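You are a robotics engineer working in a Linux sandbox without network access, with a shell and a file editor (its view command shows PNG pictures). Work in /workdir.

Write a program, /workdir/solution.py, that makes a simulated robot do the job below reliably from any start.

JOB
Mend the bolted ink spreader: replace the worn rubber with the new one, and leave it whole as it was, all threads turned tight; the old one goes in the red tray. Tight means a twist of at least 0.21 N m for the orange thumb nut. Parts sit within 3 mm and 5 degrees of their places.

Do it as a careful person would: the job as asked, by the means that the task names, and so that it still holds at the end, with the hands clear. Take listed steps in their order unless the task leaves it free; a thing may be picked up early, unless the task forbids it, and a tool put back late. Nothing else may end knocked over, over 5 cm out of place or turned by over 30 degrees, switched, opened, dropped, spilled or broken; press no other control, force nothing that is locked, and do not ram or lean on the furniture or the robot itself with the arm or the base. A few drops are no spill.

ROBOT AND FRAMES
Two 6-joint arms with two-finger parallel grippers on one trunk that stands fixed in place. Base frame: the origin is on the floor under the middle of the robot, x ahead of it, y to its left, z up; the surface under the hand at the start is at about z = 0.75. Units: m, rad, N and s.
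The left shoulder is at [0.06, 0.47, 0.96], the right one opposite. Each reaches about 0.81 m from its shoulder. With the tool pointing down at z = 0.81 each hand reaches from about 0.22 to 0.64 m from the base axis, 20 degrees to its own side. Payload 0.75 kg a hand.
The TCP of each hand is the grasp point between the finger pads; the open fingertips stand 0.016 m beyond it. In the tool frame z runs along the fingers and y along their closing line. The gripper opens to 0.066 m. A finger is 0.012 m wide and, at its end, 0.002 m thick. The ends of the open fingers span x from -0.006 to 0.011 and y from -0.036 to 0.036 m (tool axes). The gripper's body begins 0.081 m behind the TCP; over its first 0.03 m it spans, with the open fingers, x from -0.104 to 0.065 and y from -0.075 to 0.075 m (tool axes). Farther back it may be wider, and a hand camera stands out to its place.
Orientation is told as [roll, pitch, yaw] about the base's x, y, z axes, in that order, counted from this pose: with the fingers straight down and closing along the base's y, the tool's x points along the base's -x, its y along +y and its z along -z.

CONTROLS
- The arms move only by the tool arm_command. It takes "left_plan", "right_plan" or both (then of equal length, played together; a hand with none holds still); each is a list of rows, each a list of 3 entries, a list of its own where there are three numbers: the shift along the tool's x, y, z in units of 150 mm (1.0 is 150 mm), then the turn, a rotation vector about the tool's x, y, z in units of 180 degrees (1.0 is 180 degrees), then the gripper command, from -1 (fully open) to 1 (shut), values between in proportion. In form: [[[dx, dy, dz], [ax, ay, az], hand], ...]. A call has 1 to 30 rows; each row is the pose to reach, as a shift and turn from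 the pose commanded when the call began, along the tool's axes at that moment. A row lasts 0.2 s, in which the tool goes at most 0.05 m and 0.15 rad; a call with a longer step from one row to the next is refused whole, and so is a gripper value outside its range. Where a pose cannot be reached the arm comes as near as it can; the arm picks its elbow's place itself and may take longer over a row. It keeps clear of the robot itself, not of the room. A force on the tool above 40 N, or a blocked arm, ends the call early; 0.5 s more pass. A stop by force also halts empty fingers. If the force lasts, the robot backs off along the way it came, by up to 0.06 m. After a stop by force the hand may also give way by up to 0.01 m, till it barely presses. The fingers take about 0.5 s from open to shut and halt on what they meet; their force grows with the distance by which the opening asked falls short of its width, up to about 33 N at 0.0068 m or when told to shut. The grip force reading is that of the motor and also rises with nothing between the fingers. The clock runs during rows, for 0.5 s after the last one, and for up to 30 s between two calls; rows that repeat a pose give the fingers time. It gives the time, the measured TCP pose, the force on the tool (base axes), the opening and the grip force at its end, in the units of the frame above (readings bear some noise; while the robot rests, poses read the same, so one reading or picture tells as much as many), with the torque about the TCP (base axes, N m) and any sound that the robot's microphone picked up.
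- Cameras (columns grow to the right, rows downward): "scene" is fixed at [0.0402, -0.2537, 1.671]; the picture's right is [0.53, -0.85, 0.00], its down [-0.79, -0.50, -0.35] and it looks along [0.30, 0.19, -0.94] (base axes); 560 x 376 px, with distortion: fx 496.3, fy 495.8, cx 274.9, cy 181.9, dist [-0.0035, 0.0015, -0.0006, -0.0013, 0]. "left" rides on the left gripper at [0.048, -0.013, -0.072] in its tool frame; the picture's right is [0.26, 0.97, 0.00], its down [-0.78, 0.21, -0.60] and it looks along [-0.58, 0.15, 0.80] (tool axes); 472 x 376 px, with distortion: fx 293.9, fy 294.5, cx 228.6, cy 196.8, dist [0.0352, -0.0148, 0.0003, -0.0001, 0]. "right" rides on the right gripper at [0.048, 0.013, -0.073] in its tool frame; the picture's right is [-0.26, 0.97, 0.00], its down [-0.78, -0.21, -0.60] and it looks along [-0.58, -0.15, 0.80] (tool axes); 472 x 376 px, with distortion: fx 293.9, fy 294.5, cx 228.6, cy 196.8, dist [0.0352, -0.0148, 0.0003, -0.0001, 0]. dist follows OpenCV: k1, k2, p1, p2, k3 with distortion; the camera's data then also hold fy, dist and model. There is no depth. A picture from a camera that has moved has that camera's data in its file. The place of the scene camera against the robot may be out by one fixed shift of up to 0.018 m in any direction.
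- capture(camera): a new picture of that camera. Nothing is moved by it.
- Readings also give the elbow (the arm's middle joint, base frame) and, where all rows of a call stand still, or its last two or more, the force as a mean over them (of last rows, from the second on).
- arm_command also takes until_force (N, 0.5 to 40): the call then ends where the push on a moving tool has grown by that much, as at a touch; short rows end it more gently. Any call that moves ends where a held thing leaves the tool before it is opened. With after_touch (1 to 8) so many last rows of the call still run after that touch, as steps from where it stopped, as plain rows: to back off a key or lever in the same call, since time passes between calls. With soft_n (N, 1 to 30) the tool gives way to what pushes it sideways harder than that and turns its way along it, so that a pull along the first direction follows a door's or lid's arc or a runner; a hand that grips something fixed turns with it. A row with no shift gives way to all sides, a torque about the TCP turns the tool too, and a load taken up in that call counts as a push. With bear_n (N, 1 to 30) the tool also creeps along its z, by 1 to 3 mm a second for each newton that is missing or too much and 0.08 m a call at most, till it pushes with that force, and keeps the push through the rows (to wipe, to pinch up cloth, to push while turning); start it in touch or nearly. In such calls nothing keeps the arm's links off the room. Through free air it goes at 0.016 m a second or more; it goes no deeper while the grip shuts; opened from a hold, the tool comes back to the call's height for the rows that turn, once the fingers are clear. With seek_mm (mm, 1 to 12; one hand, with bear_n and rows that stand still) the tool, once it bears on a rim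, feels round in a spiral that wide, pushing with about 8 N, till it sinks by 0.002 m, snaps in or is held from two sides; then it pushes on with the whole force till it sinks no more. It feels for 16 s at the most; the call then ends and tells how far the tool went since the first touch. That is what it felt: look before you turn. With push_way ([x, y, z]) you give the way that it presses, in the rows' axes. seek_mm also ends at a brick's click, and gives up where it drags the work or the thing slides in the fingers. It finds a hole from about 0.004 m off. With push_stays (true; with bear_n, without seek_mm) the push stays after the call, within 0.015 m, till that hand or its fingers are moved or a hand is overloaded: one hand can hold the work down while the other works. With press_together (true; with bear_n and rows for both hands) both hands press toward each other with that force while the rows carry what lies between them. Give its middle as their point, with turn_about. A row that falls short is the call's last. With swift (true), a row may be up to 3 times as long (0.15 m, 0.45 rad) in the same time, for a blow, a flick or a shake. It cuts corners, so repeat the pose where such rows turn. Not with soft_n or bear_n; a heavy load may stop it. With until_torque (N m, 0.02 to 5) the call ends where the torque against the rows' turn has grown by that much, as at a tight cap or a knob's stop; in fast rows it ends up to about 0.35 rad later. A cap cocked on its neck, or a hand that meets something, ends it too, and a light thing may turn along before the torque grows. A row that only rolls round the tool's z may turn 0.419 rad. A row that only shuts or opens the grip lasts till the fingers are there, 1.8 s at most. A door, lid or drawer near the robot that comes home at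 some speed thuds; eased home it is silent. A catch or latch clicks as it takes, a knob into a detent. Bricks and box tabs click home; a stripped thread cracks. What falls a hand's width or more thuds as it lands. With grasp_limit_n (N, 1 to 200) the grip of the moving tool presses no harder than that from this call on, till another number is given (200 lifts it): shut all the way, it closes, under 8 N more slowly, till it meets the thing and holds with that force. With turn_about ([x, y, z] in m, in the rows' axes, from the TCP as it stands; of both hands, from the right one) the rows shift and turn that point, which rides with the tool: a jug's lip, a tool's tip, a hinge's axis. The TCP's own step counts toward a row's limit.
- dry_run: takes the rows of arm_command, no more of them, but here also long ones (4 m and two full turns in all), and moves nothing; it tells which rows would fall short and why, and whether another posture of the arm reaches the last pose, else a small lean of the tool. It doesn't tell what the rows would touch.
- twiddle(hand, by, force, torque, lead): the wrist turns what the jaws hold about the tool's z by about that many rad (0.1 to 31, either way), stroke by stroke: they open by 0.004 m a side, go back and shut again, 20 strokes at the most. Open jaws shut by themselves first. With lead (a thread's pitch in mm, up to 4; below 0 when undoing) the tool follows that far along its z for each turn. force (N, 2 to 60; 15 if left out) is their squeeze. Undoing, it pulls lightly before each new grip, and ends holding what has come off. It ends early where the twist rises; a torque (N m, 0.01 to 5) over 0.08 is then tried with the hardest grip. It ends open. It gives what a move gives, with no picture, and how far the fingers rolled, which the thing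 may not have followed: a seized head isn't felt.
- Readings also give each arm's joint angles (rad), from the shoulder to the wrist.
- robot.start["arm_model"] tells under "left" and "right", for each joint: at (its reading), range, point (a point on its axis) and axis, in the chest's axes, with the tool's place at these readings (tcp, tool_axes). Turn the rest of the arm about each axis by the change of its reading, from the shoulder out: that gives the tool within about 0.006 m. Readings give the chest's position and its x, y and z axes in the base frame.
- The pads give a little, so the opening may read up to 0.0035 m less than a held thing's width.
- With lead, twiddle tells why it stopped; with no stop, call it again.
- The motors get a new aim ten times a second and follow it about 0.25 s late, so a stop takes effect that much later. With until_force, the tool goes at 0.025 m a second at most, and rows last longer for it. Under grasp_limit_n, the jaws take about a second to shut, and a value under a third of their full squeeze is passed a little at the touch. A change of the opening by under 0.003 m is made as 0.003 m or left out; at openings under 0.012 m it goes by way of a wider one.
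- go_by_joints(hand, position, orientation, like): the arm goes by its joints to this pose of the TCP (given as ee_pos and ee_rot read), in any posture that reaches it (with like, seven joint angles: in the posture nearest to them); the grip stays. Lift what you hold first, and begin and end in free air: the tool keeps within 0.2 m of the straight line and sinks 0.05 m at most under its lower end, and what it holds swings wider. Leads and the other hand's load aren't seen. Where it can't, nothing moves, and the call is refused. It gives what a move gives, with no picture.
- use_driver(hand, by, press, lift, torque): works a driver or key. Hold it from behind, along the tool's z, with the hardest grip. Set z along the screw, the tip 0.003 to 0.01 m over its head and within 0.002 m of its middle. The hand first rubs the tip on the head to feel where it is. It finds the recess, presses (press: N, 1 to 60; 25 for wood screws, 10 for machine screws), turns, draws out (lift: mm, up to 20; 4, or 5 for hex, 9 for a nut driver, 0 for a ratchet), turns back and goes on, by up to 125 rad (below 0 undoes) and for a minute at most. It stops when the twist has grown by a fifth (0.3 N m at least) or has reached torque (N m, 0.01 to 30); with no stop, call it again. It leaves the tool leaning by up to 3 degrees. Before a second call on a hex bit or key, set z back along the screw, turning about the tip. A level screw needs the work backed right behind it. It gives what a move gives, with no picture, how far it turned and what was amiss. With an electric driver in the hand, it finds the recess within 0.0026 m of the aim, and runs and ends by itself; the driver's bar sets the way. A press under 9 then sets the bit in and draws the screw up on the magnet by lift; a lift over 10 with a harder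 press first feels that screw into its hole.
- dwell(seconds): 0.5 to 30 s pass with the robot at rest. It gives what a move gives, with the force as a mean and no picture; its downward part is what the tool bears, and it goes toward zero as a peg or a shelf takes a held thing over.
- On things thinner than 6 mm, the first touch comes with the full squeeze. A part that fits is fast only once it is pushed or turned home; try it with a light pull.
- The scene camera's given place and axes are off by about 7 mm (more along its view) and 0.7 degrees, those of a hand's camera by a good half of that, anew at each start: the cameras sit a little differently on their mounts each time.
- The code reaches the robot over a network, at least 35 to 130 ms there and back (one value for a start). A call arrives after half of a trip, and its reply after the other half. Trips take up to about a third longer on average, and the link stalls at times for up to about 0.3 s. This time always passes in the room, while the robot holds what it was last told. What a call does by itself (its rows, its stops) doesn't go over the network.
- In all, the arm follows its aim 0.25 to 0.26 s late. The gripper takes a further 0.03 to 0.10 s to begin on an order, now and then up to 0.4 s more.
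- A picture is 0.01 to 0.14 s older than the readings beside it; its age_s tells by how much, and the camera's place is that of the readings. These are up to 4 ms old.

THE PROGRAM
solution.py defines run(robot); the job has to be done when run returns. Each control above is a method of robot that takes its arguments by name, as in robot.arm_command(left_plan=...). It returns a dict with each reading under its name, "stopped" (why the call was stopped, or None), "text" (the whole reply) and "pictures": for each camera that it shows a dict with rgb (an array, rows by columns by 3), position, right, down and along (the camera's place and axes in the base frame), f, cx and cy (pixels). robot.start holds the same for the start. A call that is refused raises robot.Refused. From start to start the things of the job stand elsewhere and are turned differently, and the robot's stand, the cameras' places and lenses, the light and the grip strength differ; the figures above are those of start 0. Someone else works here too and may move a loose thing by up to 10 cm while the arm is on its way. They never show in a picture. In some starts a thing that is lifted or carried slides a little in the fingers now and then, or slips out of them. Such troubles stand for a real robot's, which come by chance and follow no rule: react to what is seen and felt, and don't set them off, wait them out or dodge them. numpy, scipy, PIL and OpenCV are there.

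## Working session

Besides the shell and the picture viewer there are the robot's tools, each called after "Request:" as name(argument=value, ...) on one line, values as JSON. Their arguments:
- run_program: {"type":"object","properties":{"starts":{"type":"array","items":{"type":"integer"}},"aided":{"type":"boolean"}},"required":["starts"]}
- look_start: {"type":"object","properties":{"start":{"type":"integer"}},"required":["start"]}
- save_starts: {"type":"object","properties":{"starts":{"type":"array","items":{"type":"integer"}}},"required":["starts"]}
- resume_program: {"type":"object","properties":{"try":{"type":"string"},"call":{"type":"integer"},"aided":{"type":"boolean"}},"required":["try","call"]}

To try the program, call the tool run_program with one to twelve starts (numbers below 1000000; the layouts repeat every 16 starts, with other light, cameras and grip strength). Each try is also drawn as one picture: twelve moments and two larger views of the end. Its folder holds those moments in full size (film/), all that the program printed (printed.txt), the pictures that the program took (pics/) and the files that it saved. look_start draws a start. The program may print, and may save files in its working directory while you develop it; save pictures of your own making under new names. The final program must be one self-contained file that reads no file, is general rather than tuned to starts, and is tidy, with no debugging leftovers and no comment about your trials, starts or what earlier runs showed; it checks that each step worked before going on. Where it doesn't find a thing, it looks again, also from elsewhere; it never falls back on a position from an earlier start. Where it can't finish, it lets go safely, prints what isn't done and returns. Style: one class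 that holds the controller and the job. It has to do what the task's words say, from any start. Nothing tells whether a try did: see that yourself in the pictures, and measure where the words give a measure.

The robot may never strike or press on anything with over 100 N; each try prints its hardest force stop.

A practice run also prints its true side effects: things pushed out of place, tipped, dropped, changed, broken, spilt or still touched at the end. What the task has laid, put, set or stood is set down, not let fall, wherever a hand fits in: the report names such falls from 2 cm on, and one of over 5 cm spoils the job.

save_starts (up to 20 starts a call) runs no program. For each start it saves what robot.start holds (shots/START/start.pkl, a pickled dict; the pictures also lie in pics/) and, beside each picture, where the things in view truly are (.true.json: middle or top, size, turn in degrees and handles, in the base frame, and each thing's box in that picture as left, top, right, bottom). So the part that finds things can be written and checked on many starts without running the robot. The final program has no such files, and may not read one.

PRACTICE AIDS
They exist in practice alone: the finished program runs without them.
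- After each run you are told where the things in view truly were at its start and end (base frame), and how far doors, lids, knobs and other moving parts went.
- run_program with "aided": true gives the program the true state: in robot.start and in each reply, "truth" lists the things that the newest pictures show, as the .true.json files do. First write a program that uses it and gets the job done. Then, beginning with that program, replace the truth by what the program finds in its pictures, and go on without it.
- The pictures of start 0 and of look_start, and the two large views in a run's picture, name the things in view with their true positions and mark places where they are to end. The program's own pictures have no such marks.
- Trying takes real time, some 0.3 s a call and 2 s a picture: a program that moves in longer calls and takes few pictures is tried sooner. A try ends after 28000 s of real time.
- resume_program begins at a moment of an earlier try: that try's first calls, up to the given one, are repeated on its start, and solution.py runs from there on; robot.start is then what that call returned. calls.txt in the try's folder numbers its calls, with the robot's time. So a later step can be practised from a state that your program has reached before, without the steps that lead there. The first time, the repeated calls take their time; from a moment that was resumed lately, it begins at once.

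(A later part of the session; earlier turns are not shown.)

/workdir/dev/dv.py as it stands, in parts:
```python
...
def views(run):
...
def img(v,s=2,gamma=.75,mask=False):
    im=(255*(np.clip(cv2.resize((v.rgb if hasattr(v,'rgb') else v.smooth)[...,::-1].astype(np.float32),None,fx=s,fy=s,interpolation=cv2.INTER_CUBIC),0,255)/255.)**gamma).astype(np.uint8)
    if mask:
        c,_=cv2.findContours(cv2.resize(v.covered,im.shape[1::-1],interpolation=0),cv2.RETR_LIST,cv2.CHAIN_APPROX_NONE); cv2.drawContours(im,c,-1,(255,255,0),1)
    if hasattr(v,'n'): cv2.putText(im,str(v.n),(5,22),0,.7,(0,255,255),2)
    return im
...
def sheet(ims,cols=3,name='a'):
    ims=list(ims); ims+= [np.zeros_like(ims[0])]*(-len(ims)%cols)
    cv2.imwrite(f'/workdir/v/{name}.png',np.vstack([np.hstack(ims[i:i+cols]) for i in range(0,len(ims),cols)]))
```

Request:
run_program(starts=[22,29,38,46,34,39,71,74,59,60], aided=true)

```text
start 22: the program ran to its end; ended at 538 s after 293 calls; force stops 0; side effects: none; picture: runs/021_start22/film.png
truly, at the start (base frame, m): new rubber middle [0.343, 0.328, 0.771], turned -124.0 degrees; clamp bar middle [0.355, 0.04, 0.789], turned -90.0 degrees; orange thumb nut middle [0.355, 0.04, 0.802], turned -90.0 degrees; worn rubber middle [0.344, 0.04, 0.779], turned -90.0 degrees; red tray top [0.33, -0.185, 0.754], turned -81.0 degrees; spreader handle middle [0.386, 0.04, 0.783], turned -90.0 degrees; red tray middle [0.33, -0.185, 0.764], turned -81.0 degrees; spreader jig middle [0.375, 0.04, 0.762], turned -90.0 degrees; spreader leaflet middle [0.585, 0.01, 0.883], turned -90.0 degrees; spares board middle [0.352, 0.289, 0.758], turned -88.0 degrees; flowered cloth middle [0.593, 0.362, 0.753], its own corners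 [[0.485, 0.475, 0.753], [0.475, 0.272, 0.751], [0.689, 0.33, 0.756], [0.665, 0.422, 0.752]], 100% lying open; cloth scrap middle [0.476, 0.458, 0.751], its own corners [[0.449, 0.504, 0.751], [0.454, 0.441, 0.751], [0.493, 0.414, 0.751], [0.513, 0.474, 0.751]], 100% lying open; foam offcut middle [0.585, 0.294, 0.752], its own corners [[0.508, 0.375, 0.752], [0.495, 0.232, 0.752], [0.659, 0.237, 0.752], [0.676, 0.334, 0.752]], 100% lying open; rubber band middle [0.409, -0.381, 0.751], turned -90.0 degrees; cord offcut middle [0.461, -0.382, 0.752]; jar lid middle [0.514, -0.426, 0.813], turned -90.0 degrees
truly, at the end (base frame, m): new rubber middle [0.345, 0.041, 0.779], turned -91.0 degrees; clamp bar middle [0.356, 0.041, 0.789], turned -91.0 degrees; orange thumb nut middle [0.355, 0.041, 0.802], turned -126.0 degrees; worn rubber middle [0.329, -0.187, 0.758], turned -171.0 degrees; red tray top [0.33, -0.185, 0.754], turned -81.0 degrees; bottle cap middle [0.504, -0.553, 0.89], turned -162.0 degrees; masking tape wad middle [0.382, -0.515, 0.758], turned -115.0 degrees; cardboard sheet middle [0.325, -0.54, 0.752], turned -90.0 degrees; rubber band middle [0.409, -0.381, 0.751], turned -90.0 degrees; rubber band middle [0.43, -0.455, 0.754], turned -90.0 degrees; rubber band middle [0.432, -0.451, 0.752], turned -90.0 degrees; rubber band middle [0.439, -0.45, 0.755], turned -90.0 degrees; jar lid middle [0.514, -0.426, 0.813], turned -90.0 degrees; rubber band middle [0.438, -0.449, 0.751], turned -90.0 degrees; cardboard disc middle [0.433, -0.51, 0.751], turned -90.0 degrees; spares board middle [0.352, 0.288, 0.758], turned -88.0 degrees
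The spreader is mended and the worn rubber lies in the red tray.
calls 293 clock 537.6 real 1221

start 29: the program ran to its end; ended at 543 s after 300 calls; force stops 0; side effects: none; picture: runs/021_start29/film.png
truly, at the start (base frame, m): new rubber middle [0.388, 0.134, 0.763], turned -21.0 degrees; clamp bar middle [0.405, -0.16, 0.789], turned -90.0 degrees; orange thumb nut middle [0.405, -0.16, 0.802], turned -90.0 degrees; worn rubber middle [0.394, -0.16, 0.779], turned -90.0 degrees; red tray top [0.372, -0.39, 0.754], turned -87.0 degrees; red tray middle [0.372, -0.39, 0.764], turned -87.0 degrees; spares board middle [0.39, 0.103, 0.758], turned -94.0 degrees; spreader handle middle [0.436, -0.16, 0.783], turned -90.0 degrees; spreader jig middle [0.425, -0.16, 0.762], turned -90.0 degrees; spreader leaflet middle [0.618, -0.211, 0.883], turned -90.0 degrees; rubber band middle [0.459, -0.581, 0.751], turned -90.0 degrees; cord offcut middle [0.511, -0.582, 0.752]; jar lid middle [0.564, -0.626, 0.813], turned -90.0 degrees; rubber band middle [0.489, -0.65, 0.755], turned -90.0 degrees; rubber band middle [0.482, -0.651, 0.752], turned -90.0 degrees; rubber band middle [0.48, -0.655, 0.754], turned -90.0 degrees
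truly, at the end (base frame, m): new rubber middle [0.395, -0.159, 0.779], turned -91.0 degrees; clamp bar middle [0.405, -0.16, 0.789], turned -91.0 degrees; orange thumb nut middle [0.405, -0.16, 0.802], turned -80.0 degrees; worn rubber middle [0.371, -0.391, 0.758], turned 3.0 degrees; red tray top [0.373, -0.39, 0.754], turned -87.0 degrees; red tray middle [0.373, -0.39, 0.764], turned -87.0 degrees; rubber band middle [0.459, -0.581, 0.751], turned -90.0 degrees; cord offcut middle [0.511, -0.582, 0.752]; jar lid middle [0.564, -0.626, 0.813], turned -90.0 degrees; rubber band middle [0.48, -0.655, 0.754], turned -90.0 degrees; rubber band middle [0.482, -0.651, 0.752], turned -90.0 degrees; rubber band middle [0.489, -0.65, 0.755], turned -90.0 degrees; rubber band middle [0.488, -0.649, 0.751], turned -90.0 degrees; spreader handle middle [0.436, -0.16, 0.783], turned -91.0 degrees; cloth scrap middle [0.526, 0.258, 0.751], its own corners [[0.499, 0.304, 0.751], [0.504, 0.241, 0.751], [0.543, 0.214, 0.751], [0.563, 0.274, 0.751]], 100% lying open; spreader jig middle [0.425, -0.16, 0.762], turned -90.0 degrees
The spreader is mended and the worn rubber lies in the red tray.
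calls 300 clock 543.1 real 1498

start 38: the program ran to its end; ended at 551 s after 303 calls; force stops 0; side effects: none; picture: runs/021_start38/film.png
truly, at the start (base frame, m): new rubber middle [0.343, 0.328, 0.771], turned -124.0 degrees; clamp bar middle [0.355, 0.04, 0.789], turned -90.0 degrees; orange thumb nut middle [0.355, 0.04, 0.802], turned -90.0 degrees; worn rubber middle [0.344, 0.04, 0.779], turned -90.0 degrees; red tray top [0.33, -0.185, 0.754], turned -81.0 degrees; red tray middle [0.33, -0.185, 0.764], turned -81.0 degrees; spreader handle middle [0.386, 0.04, 0.783], turned -90.0 degrees; spreader jig middle [0.375, 0.04, 0.762], turned -90.0 degrees; spares board middle [0.352, 0.289, 0.758], turned -88.0 degrees; spreader leaflet middle [0.585, 0.01, 0.883], turned -90.0 degrees; foam offcut middle [0.585, 0.294, 0.752], its own corners [[0.508, 0.375, 0.752], [0.495, 0.232, 0.752], [0.659, 0.237, 0.752], [0.676, 0.334, 0.752]], 100% lying open; flowered cloth middle [0.593, 0.362, 0.753], its own corners [[0.485, 0.475, 0.753], [0.475, 0.272, 0.751], [0.689, 0.33, 0.756], [0.665, 0.422, 0.752]], 100% lying open; rubber band middle [0.409, -0.381, 0.751], turned -90.0 degrees; cord offcut middle [0.461, -0.382, 0.752]; cloth scrap middle [0.476, 0.458, 0.751], its own corners [[0.449, 0.504, 0.751], [0.454, 0.441, 0.751], [0.493, 0.414, 0.751], [0.513, 0.474, 0.751]], 100% lying open; jar lid middle [0.514, -0.426, 0.813], turned -90.0 degrees
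truly, at the end (base frame, m): new rubber middle [0.345, 0.041, 0.779], turned -91.0 degrees; clamp bar middle [0.356, 0.041, 0.789], turned -91.0 degrees; orange thumb nut middle [0.355, 0.04, 0.802], turned -130.0 degrees; worn rubber middle [0.33, -0.183, 0.758], turned -171.0 degrees; red tray top [0.33, -0.185, 0.754], turned -81.0 degrees; bottle cap middle [0.504, -0.553, 0.89], turned -162.0 degrees; masking tape wad middle [0.382, -0.515, 0.758], turned -115.0 degrees; cardboard sheet middle [0.325, -0.54, 0.752], turned -90.0 degrees; rubber band middle [0.409, -0.381, 0.751], turned -90.0 degrees; rubber band middle [0.43, -0.455, 0.754], turned -90.0 degrees; rubber band middle [0.432, -0.451, 0.752], turned -90.0 degrees; rubber band middle [0.439, -0.45, 0.755], turned -90.0 degrees; rubber band middle [0.438, -0.449, 0.751], turned -90.0 degrees; jar lid middle [0.514, -0.426, 0.813], turned -90.0 degrees; cardboard disc middle [0.433, -0.51, 0.751], turned -90.0 degrees; spares board middle [0.352, 0.288, 0.758], turned -88.0 degrees
The spreader is mended and the worn rubber lies in the red tray.
calls 303 clock 550.8 real 1295

start 46: the program ran to its end; ended at 621 s after 314 calls; force stops 0; side effects: none; picture: runs/021_start46/film.png
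truly, at the start (base frame, m): new rubber middle [0.294, 0.218, 0.765], turned -118.0 degrees; clamp bar middle [0.355, -0.16, 0.789], turned -90.0 degrees; orange thumb nut middle [0.355, -0.16, 0.802], turned -90.0 degrees; worn rubber middle [0.344, -0.16, 0.779], turned -90.0 degrees; red tray top [0.337, -0.359, 0.754], turned -92.0 degrees; spares board middle [0.349, 0.087, 0.758], turned -93.0 degrees; spreader handle middle [0.386, -0.16, 0.783], turned -90.0 degrees; spreader jig middle [0.375, -0.16, 0.762], turned -90.0 degrees; red tray middle [0.337, -0.359, 0.764], turned -92.0 degrees; spreader leaflet middle [0.57, -0.189, 0.883], turned -89.0 degrees; foam offcut middle [0.585, 0.094, 0.752], its own corners [[0.508, 0.175, 0.752], [0.495, 0.032, 0.752], [0.659, 0.037, 0.752], [0.676, 0.134, 0.752]], 100% lying open; flowered cloth middle [0.593, 0.162, 0.753], its own corners [[0.485, 0.275, 0.753], [0.475, 0.072, 0.751], [0.689, 0.13, 0.756], [0.665, 0.222, 0.752]], 100% lying open; cloth scrap middle [0.476, 0.258, 0.751], its own corners [[0.449, 0.304, 0.751], [0.454, 0.241, 0.751], [0.493, 0.214, 0.751], [0.513, 0.274, 0.751]], 100% lying open; rubber band middle [0.409, -0.581, 0.751], turned -90.0 degrees; jar lid middle [0.514, -0.626, 0.813], turned -90.0 degrees; cord offcut middle [0.461, -0.582, 0.752]
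truly, at the end (base frame, m): new rubber middle [0.345, -0.159, 0.779], turned -91.0 degrees; clamp bar middle [0.355, -0.159, 0.789], turned -91.0 degrees; orange thumb nut middle [0.355, -0.16, 0.802], turned -81.0 degrees; worn rubber middle [0.338, -0.357, 0.758], turned -2.0 degrees; red tray top [0.338, -0.359, 0.754], turned -92.0 degrees; red tray middle [0.338, -0.359, 0.764], turned -92.0 degrees; rubber band middle [0.409, -0.581, 0.751], turned -90.0 degrees; cord offcut middle [0.461, -0.582, 0.752]; jar lid middle [0.514, -0.626, 0.813], turned -90.0 degrees; rubber band middle [0.43, -0.655, 0.754], turned -90.0 degrees; rubber band middle [0.439, -0.65, 0.755], turned -90.0 degrees; rubber band middle [0.432, -0.651, 0.752], turned -90.0 degrees; rubber band middle [0.438, -0.649, 0.751], turned -90.0 degrees; cloth scrap middle [0.476, 0.258, 0.751], its own corners [[0.449, 0.304, 0.751], [0.454, 0.241, 0.751], [0.493, 0.214, 0.751], [0.513, 0.274, 0.751]], 100% lying open; pigment jar middle [0.514, -0.626, 0.784], turned -90.0 degrees; masking tape wad middle [0.382, -0.715, 0.758], turned -115.0 degrees
The spreader is mended and the worn rubber lies in the red tray.
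calls 314 clock 621.4 real 1615

start 34: the program ran to its end; ended at 730 s after 399 calls; force stops 0; side effects: none; picture: runs/021_start34/film.png
truly, at the start (base frame, m): new rubber middle [0.263, 0.303, 0.77], turned 101.0 degrees; clamp bar middle [0.355, -0.01, 0.789], turned -90.0 degrees; orange thumb nut middle [0.355, -0.01, 0.802], turned -90.0 degrees; worn rubber middle [0.344, -0.01, 0.779], turned -90.0 degrees; red tray top [0.352, -0.236, 0.754], turned -86.0 degrees; spares board middle [0.346, 0.233, 0.758], turned -91.0 degrees; spreader handle middle [0.386, -0.01, 0.783], turned -90.0 degrees; spreader jig middle [0.375, -0.01, 0.762], turned -90.0 degrees; spreader leaflet middle [0.566, -0.042, 0.883], turned -91.0 degrees; foam offcut middle [0.585, 0.244, 0.752], its own corners [[0.508, 0.325, 0.752], [0.495, 0.182, 0.752], [0.659, 0.187, 0.752], [0.676, 0.284, 0.752]], 100% lying open; flowered cloth middle [0.593, 0.312, 0.753], its own corners [[0.485, 0.425, 0.753], [0.475, 0.222, 0.751], [0.689, 0.28, 0.756], [0.665, 0.372, 0.752]], 100% lying open; red tray middle [0.352, -0.236, 0.764], turned -86.0 degrees; cloth scrap middle [0.476, 0.408, 0.751], its own corners [[0.449, 0.454, 0.751], [0.454, 0.391, 0.751], [0.493, 0.364, 0.751], [0.513, 0.424, 0.751]], 100% lying open
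truly, at the end (base frame, m): new rubber middle [0.345, -0.011, 0.779], turned -91.0 degrees; clamp bar middle [0.355, -0.011, 0.789], turned -91.0 degrees; orange thumb nut middle [0.355, -0.01, 0.802], turned 172.0 degrees; worn rubber middle [0.351, -0.237, 0.758], turned -176.0 degrees; red tray top [0.353, -0.235, 0.754], turned -86.0 degrees; rubber band middle [0.408, -0.431, 0.751], turned -90.0 degrees; bottle cap middle [0.504, -0.603, 0.89], turned -162.0 degrees; masking tape wad middle [0.382, -0.565, 0.758], turned -115.0 degrees; jar lid middle [0.514, -0.476, 0.813], turned -90.0 degrees; rubber band middle [0.43, -0.505, 0.754], turned -90.0 degrees; rubber band middle [0.432, -0.501, 0.752], turned -90.0 degrees; rubber band middle [0.439, -0.5, 0.755], turned -90.0 degrees; rubber band middle [0.438, -0.499, 0.751], turned -90.0 degrees; cardboard sheet middle [0.325, -0.59, 0.752], turned -90.0 degrees; cord offcut middle [0.461, -0.432, 0.752]; cardboard disc middle [0.433, -0.56, 0.751], turned -90.0 degrees
213 the clamp bar does not go over the posts
229 the clamp bar does not go over the posts
249 the clamp bar does not go over the posts
The spreader is mended and the worn rubber lies in the red tray.
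calls 399 clock 729.6 real 1742

start 39: the program ran to its end; ended at 496 s after 229 calls; force stops 1, the hardest at 42 N; side effects: none; picture: runs/021_start39/film.png
truly, at the start (base frame, m): new rubber middle [0.396, 0.272, 0.77], turned 68.0 degrees; clamp bar middle [0.455, 0.04, 0.789], turned -90.0 degrees; orange thumb nut middle [0.455, 0.04, 0.802], turned -90.0 degrees; worn rubber middle [0.444, 0.04, 0.779], turned -90.0 degrees; red tray top [0.436, -0.19, 0.754], turned -72.0 degrees; spares board middle [0.436, 0.278, 0.758], turned -91.0 degrees; spreader handle middle [0.486, 0.04, 0.783], turned -90.0 degrees; spreader jig middle [0.475, 0.04, 0.762], turned -90.0 degrees; red tray middle [0.436, -0.19, 0.764], turned -72.0 degrees; spreader leaflet middle [0.685, 0.01, 0.883], turned -90.0 degrees; foam offcut middle [0.685, 0.294, 0.752], its own corners [[0.608, 0.375, 0.752], [0.595, 0.232, 0.752], [0.759, 0.237, 0.752], [0.776, 0.334, 0.752]], 100% lying open; flowered cloth middle [0.693, 0.362, 0.753], its own corners [[0.585, 0.475, 0.753], [0.575, 0.272, 0.751], [0.789, 0.33, 0.756], [0.765, 0.422, 0.752]], 100% lying open; cloth scrap middle [0.576, 0.458, 0.751], its own corners [[0.549, 0.504, 0.751], [0.554, 0.441, 0.751], [0.593, 0.414, 0.751], [0.613, 0.474, 0.751]], 100% lying open; rubber band middle [0.509, -0.381, 0.751], turned -90.0 degrees; cord offcut middle [0.561, -0.382, 0.752]
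truly, at the end (base frame, m): new rubber middle [0.41, 0.044, 0.769], turned -85.0 degrees; clamp bar middle [0.356, 0.018, 0.755], turned -90.0 degrees; orange thumb nut middle [0.353, 0.118, 0.758], turned -51.0 degrees; worn rubber middle [0.434, -0.19, 0.758], turned -161.0 degrees; red tray top [0.436, -0.19, 0.754], turned -72.0 degrees; cardboard sheet middle [0.425, -0.54, 0.752], turned -90.0 degrees; masking tape wad middle [0.482, -0.515, 0.758], turned -115.0 degrees; spares board middle [0.437, 0.278, 0.758], turned -91.0 degrees; rubber band middle [0.509, -0.381, 0.751], turned -90.0 degrees; rubber band middle [0.53, -0.455, 0.754], turned -90.0 degrees; rubber band middle [0.532, -0.451, 0.752], turned -90.0 degrees; rubber band middle [0.539, -0.45, 0.755], turned -90.0 degrees; rubber band middle [0.538, -0.449, 0.751], turned -90.0 degrees; bottle cap middle [0.604, -0.553, 0.89], turned -162.0 degrees; cardboard disc middle [0.533, -0.51, 0.751], turned -90.0 degrees; cord offcut middle [0.561, -0.382, 0.752]
153 the left arm was stopped: stopped in row 6 (left hand): the held thing left the tool; the commanded pose is now the measured one
175 the left arm was stopped: stopped in row 5 (left hand): the force on the tool passed its limit at 42 N (the readings are from after the stop); the com
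194 the new rubber is not between the fingers
203 the handle is out of reach
209 the handle is out of reach
215 the handle is out of reach
221 the handle is out of reach
227 the handle is out of reach
Not done: put the new rubber on; put the clamp bar on; screw the thumb nut on tight; check the whole spreader
calls 229 clock 496.2 real 1119

start 71: the program ran to its end; ended at 723 s after 386 calls; force stops 0; side effects: none; picture: runs/021_start71/film.png
truly, at the start (base frame, m): new rubber middle [0.396, 0.272, 0.77], turned 68.0 degrees; clamp bar middle [0.455, 0.04, 0.789], turned -90.0 degrees; orange thumb nut middle [0.455, 0.04, 0.802], turned -90.0 degrees; worn rubber middle [0.444, 0.04, 0.779], turned -90.0 degrees; red tray top [0.436, -0.19, 0.754], turned -72.0 degrees; red tray middle [0.436, -0.19, 0.764], turned -72.0 degrees; spares board middle [0.436, 0.278, 0.758], turned -91.0 degrees; spreader handle middle [0.486, 0.04, 0.783], turned -90.0 degrees; spreader jig middle [0.475, 0.04, 0.762], turned -90.0 degrees; rubber band middle [0.509, -0.381, 0.751], turned -90.0 degrees; spreader leaflet middle [0.685, 0.01, 0.883], turned -90.0 degrees; cord offcut middle [0.561, -0.382, 0.752]
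truly, at the end (base frame, m): new rubber middle [0.445, 0.04, 0.779], turned -91.0 degrees; clamp bar middle [0.455, 0.04, 0.789], turned -91.0 degrees; orange thumb nut middle [0.455, 0.04, 0.802], turned -105.0 degrees; worn rubber middle [0.438, -0.196, 0.758], turned -161.0 degrees; red tray top [0.44, -0.196, 0.754], turned -71.0 degrees; cardboard sheet middle [0.425, -0.54, 0.752], turned -90.0 degrees; masking tape wad middle [0.482, -0.515, 0.758], turned -115.0 degrees; spares board middle [0.436, 0.278, 0.758], turned -91.0 degrees; rubber band middle [0.509, -0.381, 0.751], turned -90.0 degrees; rubber band middle [0.53, -0.455, 0.754], turned -90.0 degrees; rubber band middle [0.532, -0.451, 0.752], turned -90.0 degrees; rubber band middle [0.539, -0.45, 0.755], turned -90.0 degrees; rubber band middle [0.538, -0.449, 0.751], turned -90.0 degrees; cardboard disc middle [0.533, -0.51, 0.751], turned -90.0 degrees; cloth scrap middle [0.576, 0.458, 0.751], its own corners [[0.549, 0.504, 0.751], [0.554, 0.441, 0.751], [0.593, 0.414, 0.751], [0.613, 0.474, 0.751]], 100% lying open; cord offcut middle [0.561, -0.382, 0.752]
196 the clamp bar is not between the fingers
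267 the thumb nut does not go over the posts
339 the thumb nut binds before it is down
The spreader is mended and the worn rubber lies in the red tray.
calls 386 clock 723.2 real 1614

start 74: the program ran to its end; ended at 608 s after 316 calls; force stops 0; side effects: none; picture: runs/021_start74/film.png
truly, at the start (base frame, m): new rubber middle [0.483, 0.18, 0.771], turned 169.0 degrees; clamp bar middle [0.455, -0.16, 0.789], turned -90.0 degrees; orange thumb nut middle [0.455, -0.16, 0.802], turned -90.0 degrees; worn rubber middle [0.444, -0.16, 0.779], turned -90.0 degrees; red tray top [0.435, -0.389, 0.754], turned -89.0 degrees; spares board middle [0.457, 0.102, 0.758], turned -91.0 degrees; red tray middle [0.435, -0.389, 0.764], turned -89.0 degrees; spreader handle middle [0.486, -0.16, 0.783], turned -90.0 degrees; spreader jig middle [0.475, -0.16, 0.762], turned -90.0 degrees; cloth scrap middle [0.576, 0.258, 0.751], its own corners [[0.549, 0.304, 0.751], [0.554, 0.241, 0.751], [0.593, 0.214, 0.751], [0.613, 0.274, 0.751]], 100% lying open; flowered cloth middle [0.693, 0.161, 0.753], its own corners [[0.585, 0.275, 0.753], [0.575, 0.072, 0.751], [0.789, 0.13, 0.756], [0.765, 0.222, 0.752]], 100% lying open; foam offcut middle [0.685, 0.094, 0.752], its own corners [[0.608, 0.175, 0.752], [0.595, 0.032, 0.752], [0.759, 0.037, 0.752], [0.776, 0.134, 0.752]], 100% lying open; spreader leaflet middle [0.685, -0.19, 0.883], turned -90.0 degrees
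truly, at the end (base frame, m): new rubber middle [0.445, -0.16, 0.779], turned -91.0 degrees; clamp bar middle [0.456, -0.159, 0.789], turned -91.0 degrees; orange thumb nut middle [0.455, -0.16, 0.802], turned -85.0 degrees; worn rubber middle [0.436, -0.388, 0.758], turned 1.0 degrees; red tray top [0.435, -0.389, 0.754], turned -89.0 degrees; red tray middle [0.435, -0.389, 0.764], turned -89.0 degrees; rubber band middle [0.508, -0.581, 0.751], turned -90.0 degrees; cord offcut middle [0.561, -0.582, 0.752]; rubber band middle [0.53, -0.655, 0.754], turned -90.0 degrees; rubber band middle [0.532, -0.651, 0.752], turned -90.0 degrees; rubber band middle [0.539, -0.65, 0.755], turned -90.0 degrees; rubber band middle [0.538, -0.649, 0.751], turned -90.0 degrees; jar lid middle [0.614, -0.626, 0.813], turned -90.0 degrees; masking tape wad middle [0.482, -0.715, 0.758], turned -115.0 degrees; cardboard sheet middle [0.425, -0.74, 0.752], turned -90.0 degrees; spreader handle middle [0.486, -0.16, 0.783], turned -91.0 degrees
The spreader is mended and the worn rubber lies in the red tray.
calls 316 clock 608.2 real 1522

start 59: the program ran to its end; ended at 652 s after 352 calls; force stops 0; side effects: none; picture: runs/021_start59/film.png
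truly, at the start (base frame, m): new rubber middle [0.5, 0.145, 0.77], turned 110.0 degrees; clamp bar middle [0.455, -0.06, 0.789], turned -90.0 degrees; orange thumb nut middle [0.455, -0.06, 0.802], turned -90.0 degrees; worn rubber middle [0.444, -0.06, 0.779], turned -90.0 degrees; red tray top [0.461, -0.309, 0.754], turned -92.0 degrees; spares board middle [0.44, 0.198, 0.758], turned -99.0 degrees; spreader handle middle [0.486, -0.06, 0.783], turned -90.0 degrees; spreader jig middle [0.475, -0.06, 0.762], turned -90.0 degrees; red tray middle [0.461, -0.309, 0.764], turned -92.0 degrees; spreader leaflet middle [0.685, -0.09, 0.883], turned -90.0 degrees; foam offcut middle [0.685, 0.194, 0.752], its own corners [[0.608, 0.275, 0.752], [0.595, 0.132, 0.752], [0.759, 0.137, 0.752], [0.776, 0.234, 0.752]], 100% lying open; cloth scrap middle [0.576, 0.358, 0.751], its own corners [[0.549, 0.404, 0.751], [0.554, 0.341, 0.751], [0.593, 0.314, 0.751], [0.613, 0.374, 0.751]], 100% lying open; flowered cloth middle [0.693, 0.261, 0.753], its own corners [[0.585, 0.375, 0.753], [0.575, 0.172, 0.751], [0.789, 0.23, 0.756], [0.765, 0.322, 0.752]], 100% lying open
truly, at the end (base frame, m): new rubber middle [0.445, -0.059, 0.779], turned -91.0 degrees; clamp bar middle [0.455, -0.059, 0.789], turned -91.0 degrees; orange thumb nut middle [0.455, -0.06, 0.802], turned -144.0 degrees; worn rubber middle [0.458, -0.309, 0.758], turned -2.0 degrees; red tray top [0.462, -0.308, 0.754], turned -92.0 degrees; red tray middle [0.462, -0.308, 0.764], turned -92.0 degrees; rubber band middle [0.508, -0.481, 0.751], turned -90.0 degrees; cardboard sheet middle [0.425, -0.64, 0.752], turned -90.0 degrees; masking tape wad middle [0.482, -0.615, 0.758], turned -115.0 degrees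; rubber band middle [0.53, -0.555, 0.754], turned -90.0 degrees; rubber band middle [0.532, -0.551, 0.752], turned -90.0 degrees; rubber band middle [0.539, -0.55, 0.755], turned -90.0 degrees; rubber band middle [0.538, -0.549, 0.751], turned -90.0 degrees; cord offcut middle [0.561, -0.482, 0.752]; spares board middle [0.44, 0.198, 0.758], turned -99.0 degrees; cardboard disc middle [0.533, -0.61, 0.751], turned -90.0 degrees
195 the new rubber does not go over the posts
The spreader is mended and the worn rubber lies in the red tray.
calls 352 clock 651.7 real 1508

start 60: the program ran to its end; ended at 600 s after 313 calls; force stops 0; side effects: none; picture: runs/021_start60/film.png
truly, at the start (base frame, m): new rubber middle [0.334, 0.3, 0.769], turned -63.0 degrees; clamp bar middle [0.355, -0.06, 0.789], turned -90.0 degrees; orange thumb nut middle [0.355, -0.06, 0.802], turned -90.0 degrees; worn rubber middle [0.344, -0.06, 0.779], turned -90.0 degrees; spares board middle [0.356, 0.199, 0.758], turned -94.0 degrees; red tray middle [0.315, -0.275, 0.764], turned -88.0 degrees; spreader handle middle [0.386, -0.06, 0.783], turned -90.0 degrees; spreader jig middle [0.375, -0.06, 0.762], turned -90.0 degrees; spreader leaflet middle [0.585, -0.09, 0.883], turned -90.0 degrees; foam offcut middle [0.585, 0.194, 0.752], its own corners [[0.508, 0.275, 0.752], [0.495, 0.132, 0.752], [0.659, 0.137, 0.752], [0.676, 0.234, 0.752]], 100% lying open; rubber band middle [0.408, -0.481, 0.751], turned -90.0 degrees; flowered cloth middle [0.593, 0.262, 0.753], its own corners [[0.485, 0.375, 0.753], [0.475, 0.172, 0.751], [0.689, 0.23, 0.756], [0.665, 0.322, 0.752]], 100% lying open; cloth scrap middle [0.476, 0.358, 0.751], its own corners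 [[0.449, 0.404, 0.751], [0.454, 0.341, 0.751], [0.493, 0.314, 0.751], [0.513, 0.374, 0.751]], 100% lying open; cord offcut middle [0.461, -0.482, 0.752]; jar lid middle [0.514, -0.526, 0.813], turned -90.0 degrees; pigment jar middle [0.514, -0.526, 0.784], turned -90.0 degrees
truly, at the end (base frame, m): new rubber middle [0.345, -0.06, 0.779], turned -91.0 degrees; clamp bar middle [0.356, -0.059, 0.789], turned -91.0 degrees; orange thumb nut middle [0.355, -0.06, 0.802], turned -87.0 degrees; worn rubber middle [0.314, -0.275, 0.758], turned -178.0 degrees; red tray top [0.315, -0.275, 0.754], turned -88.0 degrees; rubber band middle [0.408, -0.481, 0.751], turned -90.0 degrees; red tray middle [0.315, -0.275, 0.764], turned -88.0 degrees; jar lid middle [0.514, -0.526, 0.813], turned -90.0 degrees; cord offcut middle [0.461, -0.482, 0.752]; rubber band middle [0.43, -0.555, 0.754], turned -90.0 degrees; rubber band middle [0.432, -0.551, 0.752], turned -90.0 degrees; rubber band middle [0.439, -0.55, 0.755], turned -90.0 degrees; rubber band middle [0.438, -0.549, 0.751], turned -90.0 degrees; masking tape wad middle [0.382, -0.615, 0.758], turned -115.0 degrees; cloth scrap middle [0.476, 0.358, 0.751], its own corners [[0.449, 0.404, 0.751], [0.454, 0.341, 0.751], [0.493, 0.314, 0.751], [0.513, 0.374, 0.751]], 100% lying open; pigment jar middle [0.514, -0.526, 0.784], turned -90.0 degrees
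The spreader is mended and the worn rubber lies in the red tray.
calls 313 clock 600.1 real 1403
```

```bash
cd /workdir/runs/021_start39; awk -F'[][ ]' '$2>=146 && $2<=210' dev.txt | cut -c1-260
```

```text
[146 320s]   sight new rubber 0.96 0.68 1.00 [-58.12 229.99  14.12] [ -1.32   7.31 157.81] err [ 0.88 -1.59 -1.4 ] tilt 5
[147 322s] shut l [-58.74 229.74  31.9 ] q6 1.51 F [ 1.6 -0.4 -0.4] M [-0.01  0.13 -0.01] w 43.7 32.9
[148 325s] move [-59. 230.  95.] l [-1.21  0.9  -1.54 -0.36  5.49 -6.47] q6 1.49 F [-0.6  0.4 -2.5] M [-0.05 -0.12 -0.05] w 43.7 33.3
[149 325s]   held new rubber 0.94 0.63 [ 2.39  0.05 17.93] up [  0.26   0.13 -57.3 ] err [ 0.93 -1.31 -0.55] tilt 5
[151 335s] move [-55.  23. 146.] l [-0.    0.77 -0.78  4.82 -0.44 -2.58] q6 -2.47 F [-2.8  3.4 -2.1] M [-0.04 -0.08 -0.05] w 43.7 32.8
[152 335s]   held new rubber 0.95 0.62 [ 2.26  0.07 22.3 ] up [  0.18   0.04 -57.3 ] err [ 0.58 -1.35  0.34] tilt 0
[152 335s]   sight spreader 0.94 0.54 1.00 [ 1.13 -0.78 -0.36] [-0.23  0.09 -0.25] err [ 0.18 -1.78 -0.11] tilt 0
[153 338s] arm_command {} STOP: stopped in row 6 (left hand): the held thing left the tool; the commanded pose is now the measured one | left joints allow a turn about the tool's z of: [5.411, -0.524] / stopped in row 6 (left hand): the held thing left the too
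[153 338s] TROUBLE the left arm was stopped: stopped in row 6 (left hand): the held thing left the tool; the commanded pose is now the measured one
[156 344s] move [-45.   3. 145.] l [-0.91  1.57 -3.11  5.2   4.46  1.12] q6 -0.92 F [-0.5  1.2  0.1] M [0.05 0.04 0.01] w 40.0 0.2
[157 344s]   sight new rubber NONE
[158 353s] move [-15.  73. 205.] l [ 0.38  1.27  0.89  0.24  3.05 -0.5 ] q6 0.79 F [-1.7  2.4 -2. ] M [-0.03 -0.02  0.01] w 40.0 0.1
[159 353s]   sight new rubber NONE
[160 361s] move [ 55. 113. 205.] l [ 1.01 -1.57  1.   -9.4  -3.48  1.89] q6 2.50 F [ 3.1 -2.7  0.8] M [0.09 0.01 0.01] w 40.0 0.1
[161 361s]   sight new rubber NONE
[162 370s] move [-150.  400.  237.] l [ -1.76  -0.7    0.29 -14.13  -6.61  -1.81] q6 0.36 F [-0.6  0.6 -0.4] M [-0.05 -0.07  0.01] w 40.0 0.0
[163 374s] move [ -15. -177.  205.] r [ -0.03  -0.37  -5.77 -20.37   9.21  -0.96] q6 -0.86 F [-2.9 -1.8 -0.7] M [ 0.04 -0.07 -0.03] w 61.8 0.0
[164 374s]   sight new rubber NONE
[165 380s] move [-154. -477.  239.] r [  0.32  -0.02  -2.48  24.69 -11.47   4.48] q6 -0.42 F [-0.1  0.1 -0.6] M [ 0.03 -0.05  0.  ] w 61.8 0.1
[166 386s] move [-175.    3.  205.] l [-1.04  1.26 -5.58 21.73  0.61 -4.37] q6 -1.13 F [-0.8  1.7 -1.2] M [0.01 0.03 0.03] w 40.0 0.0
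[167 386s]   sight new rubber 0.87 0.58 1.00 [-31.2    3.11  27.32] [ -1.48 -16.48  -0.8 ] err [-4.47 -4.76  6.64] tilt 19
[167 386s] PLAN new rubber -> spreader ('left', array([ 0. ,  3. , 17.5]), array([ 0.,  0., -1.]), array([-0., -1.,  0.]))
[168 392s] move [  4.  -1. 119.] l [ 2.83  1.35 -1.19 -0.02  9.6   8.  ] q6 -0.85 F [-5.   4.8 -0.2] M [-0.02 -0.1   0.02] w 40.0 0.0
[169 392s]   sight spreader 0.66 0.66 0.85 [ 0.09  1.13 -2.4 ] [-0.08  0.2  -0.02] err [-0.8   1.16 -2.21] tilt 0
[170 397s] move [-36.  -3.  93.] l [-2.64 -1.04 -2.46 -0.28 -3.18 -5.43] q6 -2.67 F [-1.2  0.9 -1.4] M [-0.02 -0.02 -0.06] w 40.0 0.1
[171 397s]   sight new rubber 0.94 0.81 1.00 [-25.7    5.65  20.96] [  0.01 -19.02   0.03] err [ 0.83 -2.35  0.21] tilt 19
[173 401s] move [-36.   9.  51.] l [  0.88  -4.21   7.85 -14.75 -11.96  11.36] q6 -2.78 F [-2.7  1.9  8.7] M [ 0.03 -0.24  0.17] w 61.6 0.1
[174 402s] settle x1 l [  0.86  -3.75   7.72 -13.37 -12.18   4.26] q6 -2.77 F [-3.2  1.4 11.9] M [-0.01 -0.45  0.14] w 61.8 0.0
[175 404s] arm_command {} STOP: stopped in row 5 (left hand): the force on the tool passed its limit at 42 N (the readings are from after the stop); the commanded pose is now the measured one | left joints allow a turn about the tool's z of: [5.76, -0.175] / s
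[175 404s] TROUBLE the left arm was stopped: stopped in row 5 (left hand): the force on the tool passed its limit at 42 N (the readings are from after the stop); the commanded pose is now the measured one
[178 408s] move [-35.   3.  96.] l [-1.15  0.97 -4.54  7.86  6.86 -4.16] q6 -2.75 F [ 1.1 -2.3 -0.8] M [0.09 0.04 0.02] w 65.9 0.1
[179 413s] move [-96.   6. 205.] l [ 0.59  0.2  -0.82 -3.61 -2.07  0.85] q6 -0.99 F [ 1.6 -2.   0.1] M [ 0.1   0.08 -0.02] w 65.9 0.1
[180 413s]   sight new rubber 0.87 0.82 1.00 [-26.71   6.61  21.52] [ -0.4  -20.34  -0.09] err [-0.27 -0.36  0.74] tilt 19
[180 413s] PLAN new rubber -> spreader ('left', array([ 0. ,  3. , 17.5]), array([ 0.,  0., -1.]), array([-0., -1.,  0.]))
[181 416s] move [-23. -14. 119.] l [0.41 1.69 2.45 6.   1.33 4.39] q6 -1.43 F [-3.6  4.7 -1.7] M [-0.05 -0.08  0.01] w 65.9 0.0
[182 416s]   sight spreader 0.68 0.68 0.96 [ 0.48  0.26 -0.91] [ 0.02  0.13 -0.04] err [-0.45  0.23 -0.68] tilt 0
[183 420s] move [-33.  -0.  94.] l [-0.82 -0.84 -1.12 -2.93 -1.91 -4.88] q6 -2.74 F [ 0.7  0.2 -0.6] M [-0.08  0.   -0.02] w 65.9 0.0
[184 420s]   sight new rubber 0.93 0.80 1.00 [-25.43   5.42  21.13] [  0.03 -19.04   0.07] err [ 1.1  -1.58  0.39] tilt 19
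[186 424s] move [-36.   8.  51.] l [  2.5   -3.12   8.02 -13.13 -11.18   8.48] q6 -2.77 F [-1.6  0.6  5.9] M [-0.11 -0.21  0.05] w 62.1 0.0
[187 426s] settle x1 l [  2.62  -3.02   7.4  -13.11 -13.39  -1.87] q6 -2.76 F [-1.6  0.2 10.5] M [ 0.01 -0.3   0.13] w 62.1 0.1
[188 427s] move [-31.   8.  38.] l [ 3.94  5.89 -6.92  6.95  8.32  7.6 ] q6 -2.76 F [ 2.1 -0.9  4.3] M [-0.14 -0.18  0.  ] w 62.4 1.1
[193 435s] settle x5 l [ 0.2   2.46 -0.61  1.63  5.58 15.35] q6 -2.77 F [-2.7  8.4 -0.4] M [-0.23 -0.19  0.22] w 61.8 0.0
[194 435s]   sight new rubber NONE
[194 435s] TROUBLE the new rubber is not between the fingers
[197 440s] move [-31.  10.  96.] l [ -9.79 -14.87   4.77 -15.05 -11.66 -62.05] q6 -2.69 F [ 1.9 -4.6 -0.4] M [0.06 0.03 0.05] w 65.8 0.1
[198 444s] move [-51. -10. 145.] l [-0.14  0.62  0.81  2.78 -0.17 -3.41] q6 -1.46 F [ 2.8 -3.4  0.6] M [ 0.09  0.07 -0.01] w 65.8 0.0
[199 444s]   sight new rubber 0.92 0.87 1.00 [-44.65   4.32  15.3 ] [ -0.99 -14.45   5.42] err [-0.78  0.34  0.66] tilt 14
[199 444s] PLAN new rubber -> spreader ('left', array([ 0. ,  3. , 17.5]), array([ 0.,  0., -1.]), array([-0., -1.,  0.]))
[200 446s] move [-23. -15. 119.] l [-0.06  0.19 -3.98  3.85  1.67  5.75] q6 -1.43 F [ 0.2 -1.3 -1.2] M [-0.07 -0.06 -0.01] w 65.8 0.0
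[201 446s]   sight spreader 0.92 0.92 0.96 [0.01 1.5  4.39] [ 4.1  -0.13  0.74] err [-0.05 -0.48 -0.31] tilt 4
[202 451s] move [ -5.  28. 123.] l [ 1.07 -0.12  1.88 -4.06 -3.51 -2.33] q6 0.48 F [ 4.8 -4.4  1. ] M [0.02 0.11 0.  ] w 65.8 0.0
[203 451s]   sight spreader 0.83 0.83 1.00 [-0.28  1.84  4.57] [3.88 0.56 0.8 ] err [ 0.06  0.03 -0.5 ] tilt 4
[203 451s] TROUBLE the handle is out of reach
[205 454s] PLAN new rubber -> spreader ('left', array([ 0. , -3. , 17.5]), array([ 0.,  0., -1.]), array([-0.,  1.,  0.]))
[206 455s] move [ -5.  29. 124.] l [-1.01  0.11  1.72  0.05  3.91 -1.66] q6 0.48 F [-1.2  0.8 -0.4] M [-0.04 -0.07  0.01] w 65.8 0.1
[207 455s]   sight spreader 0.83 0.83 1.00 [-0.24  2.03  4.48] [3.9  0.47 0.78] err [ 0.04  0.19 -0.54] tilt 4
[208 461s] move [-18. -21. 123.] l [ 0.12 -0.62 -2.61  4.04 -2.83 -0.76] q6 -1.69 F [ 5.  -5.6  0.5] M [ 0.05  0.   -0.02] w 65.8 0.1
[209 461s]   sight spreader 0.93 0.93 1.00 [0.27 1.5  6.1 ] [ 4.09 -0.17  0.74] err [ 0.19 -0.48  1.42] tilt 4
[209 461s] TROUBLE the handle is out of reach
```

```bash
cd /workdir/dev; python3 - <<'E'
from dv import *
V=views('021_start39')
sheet([img(V[n],1.3) for n in (152,157,167,169,171,182,194,199,201)],3)
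E
```

```text
(no output)
```

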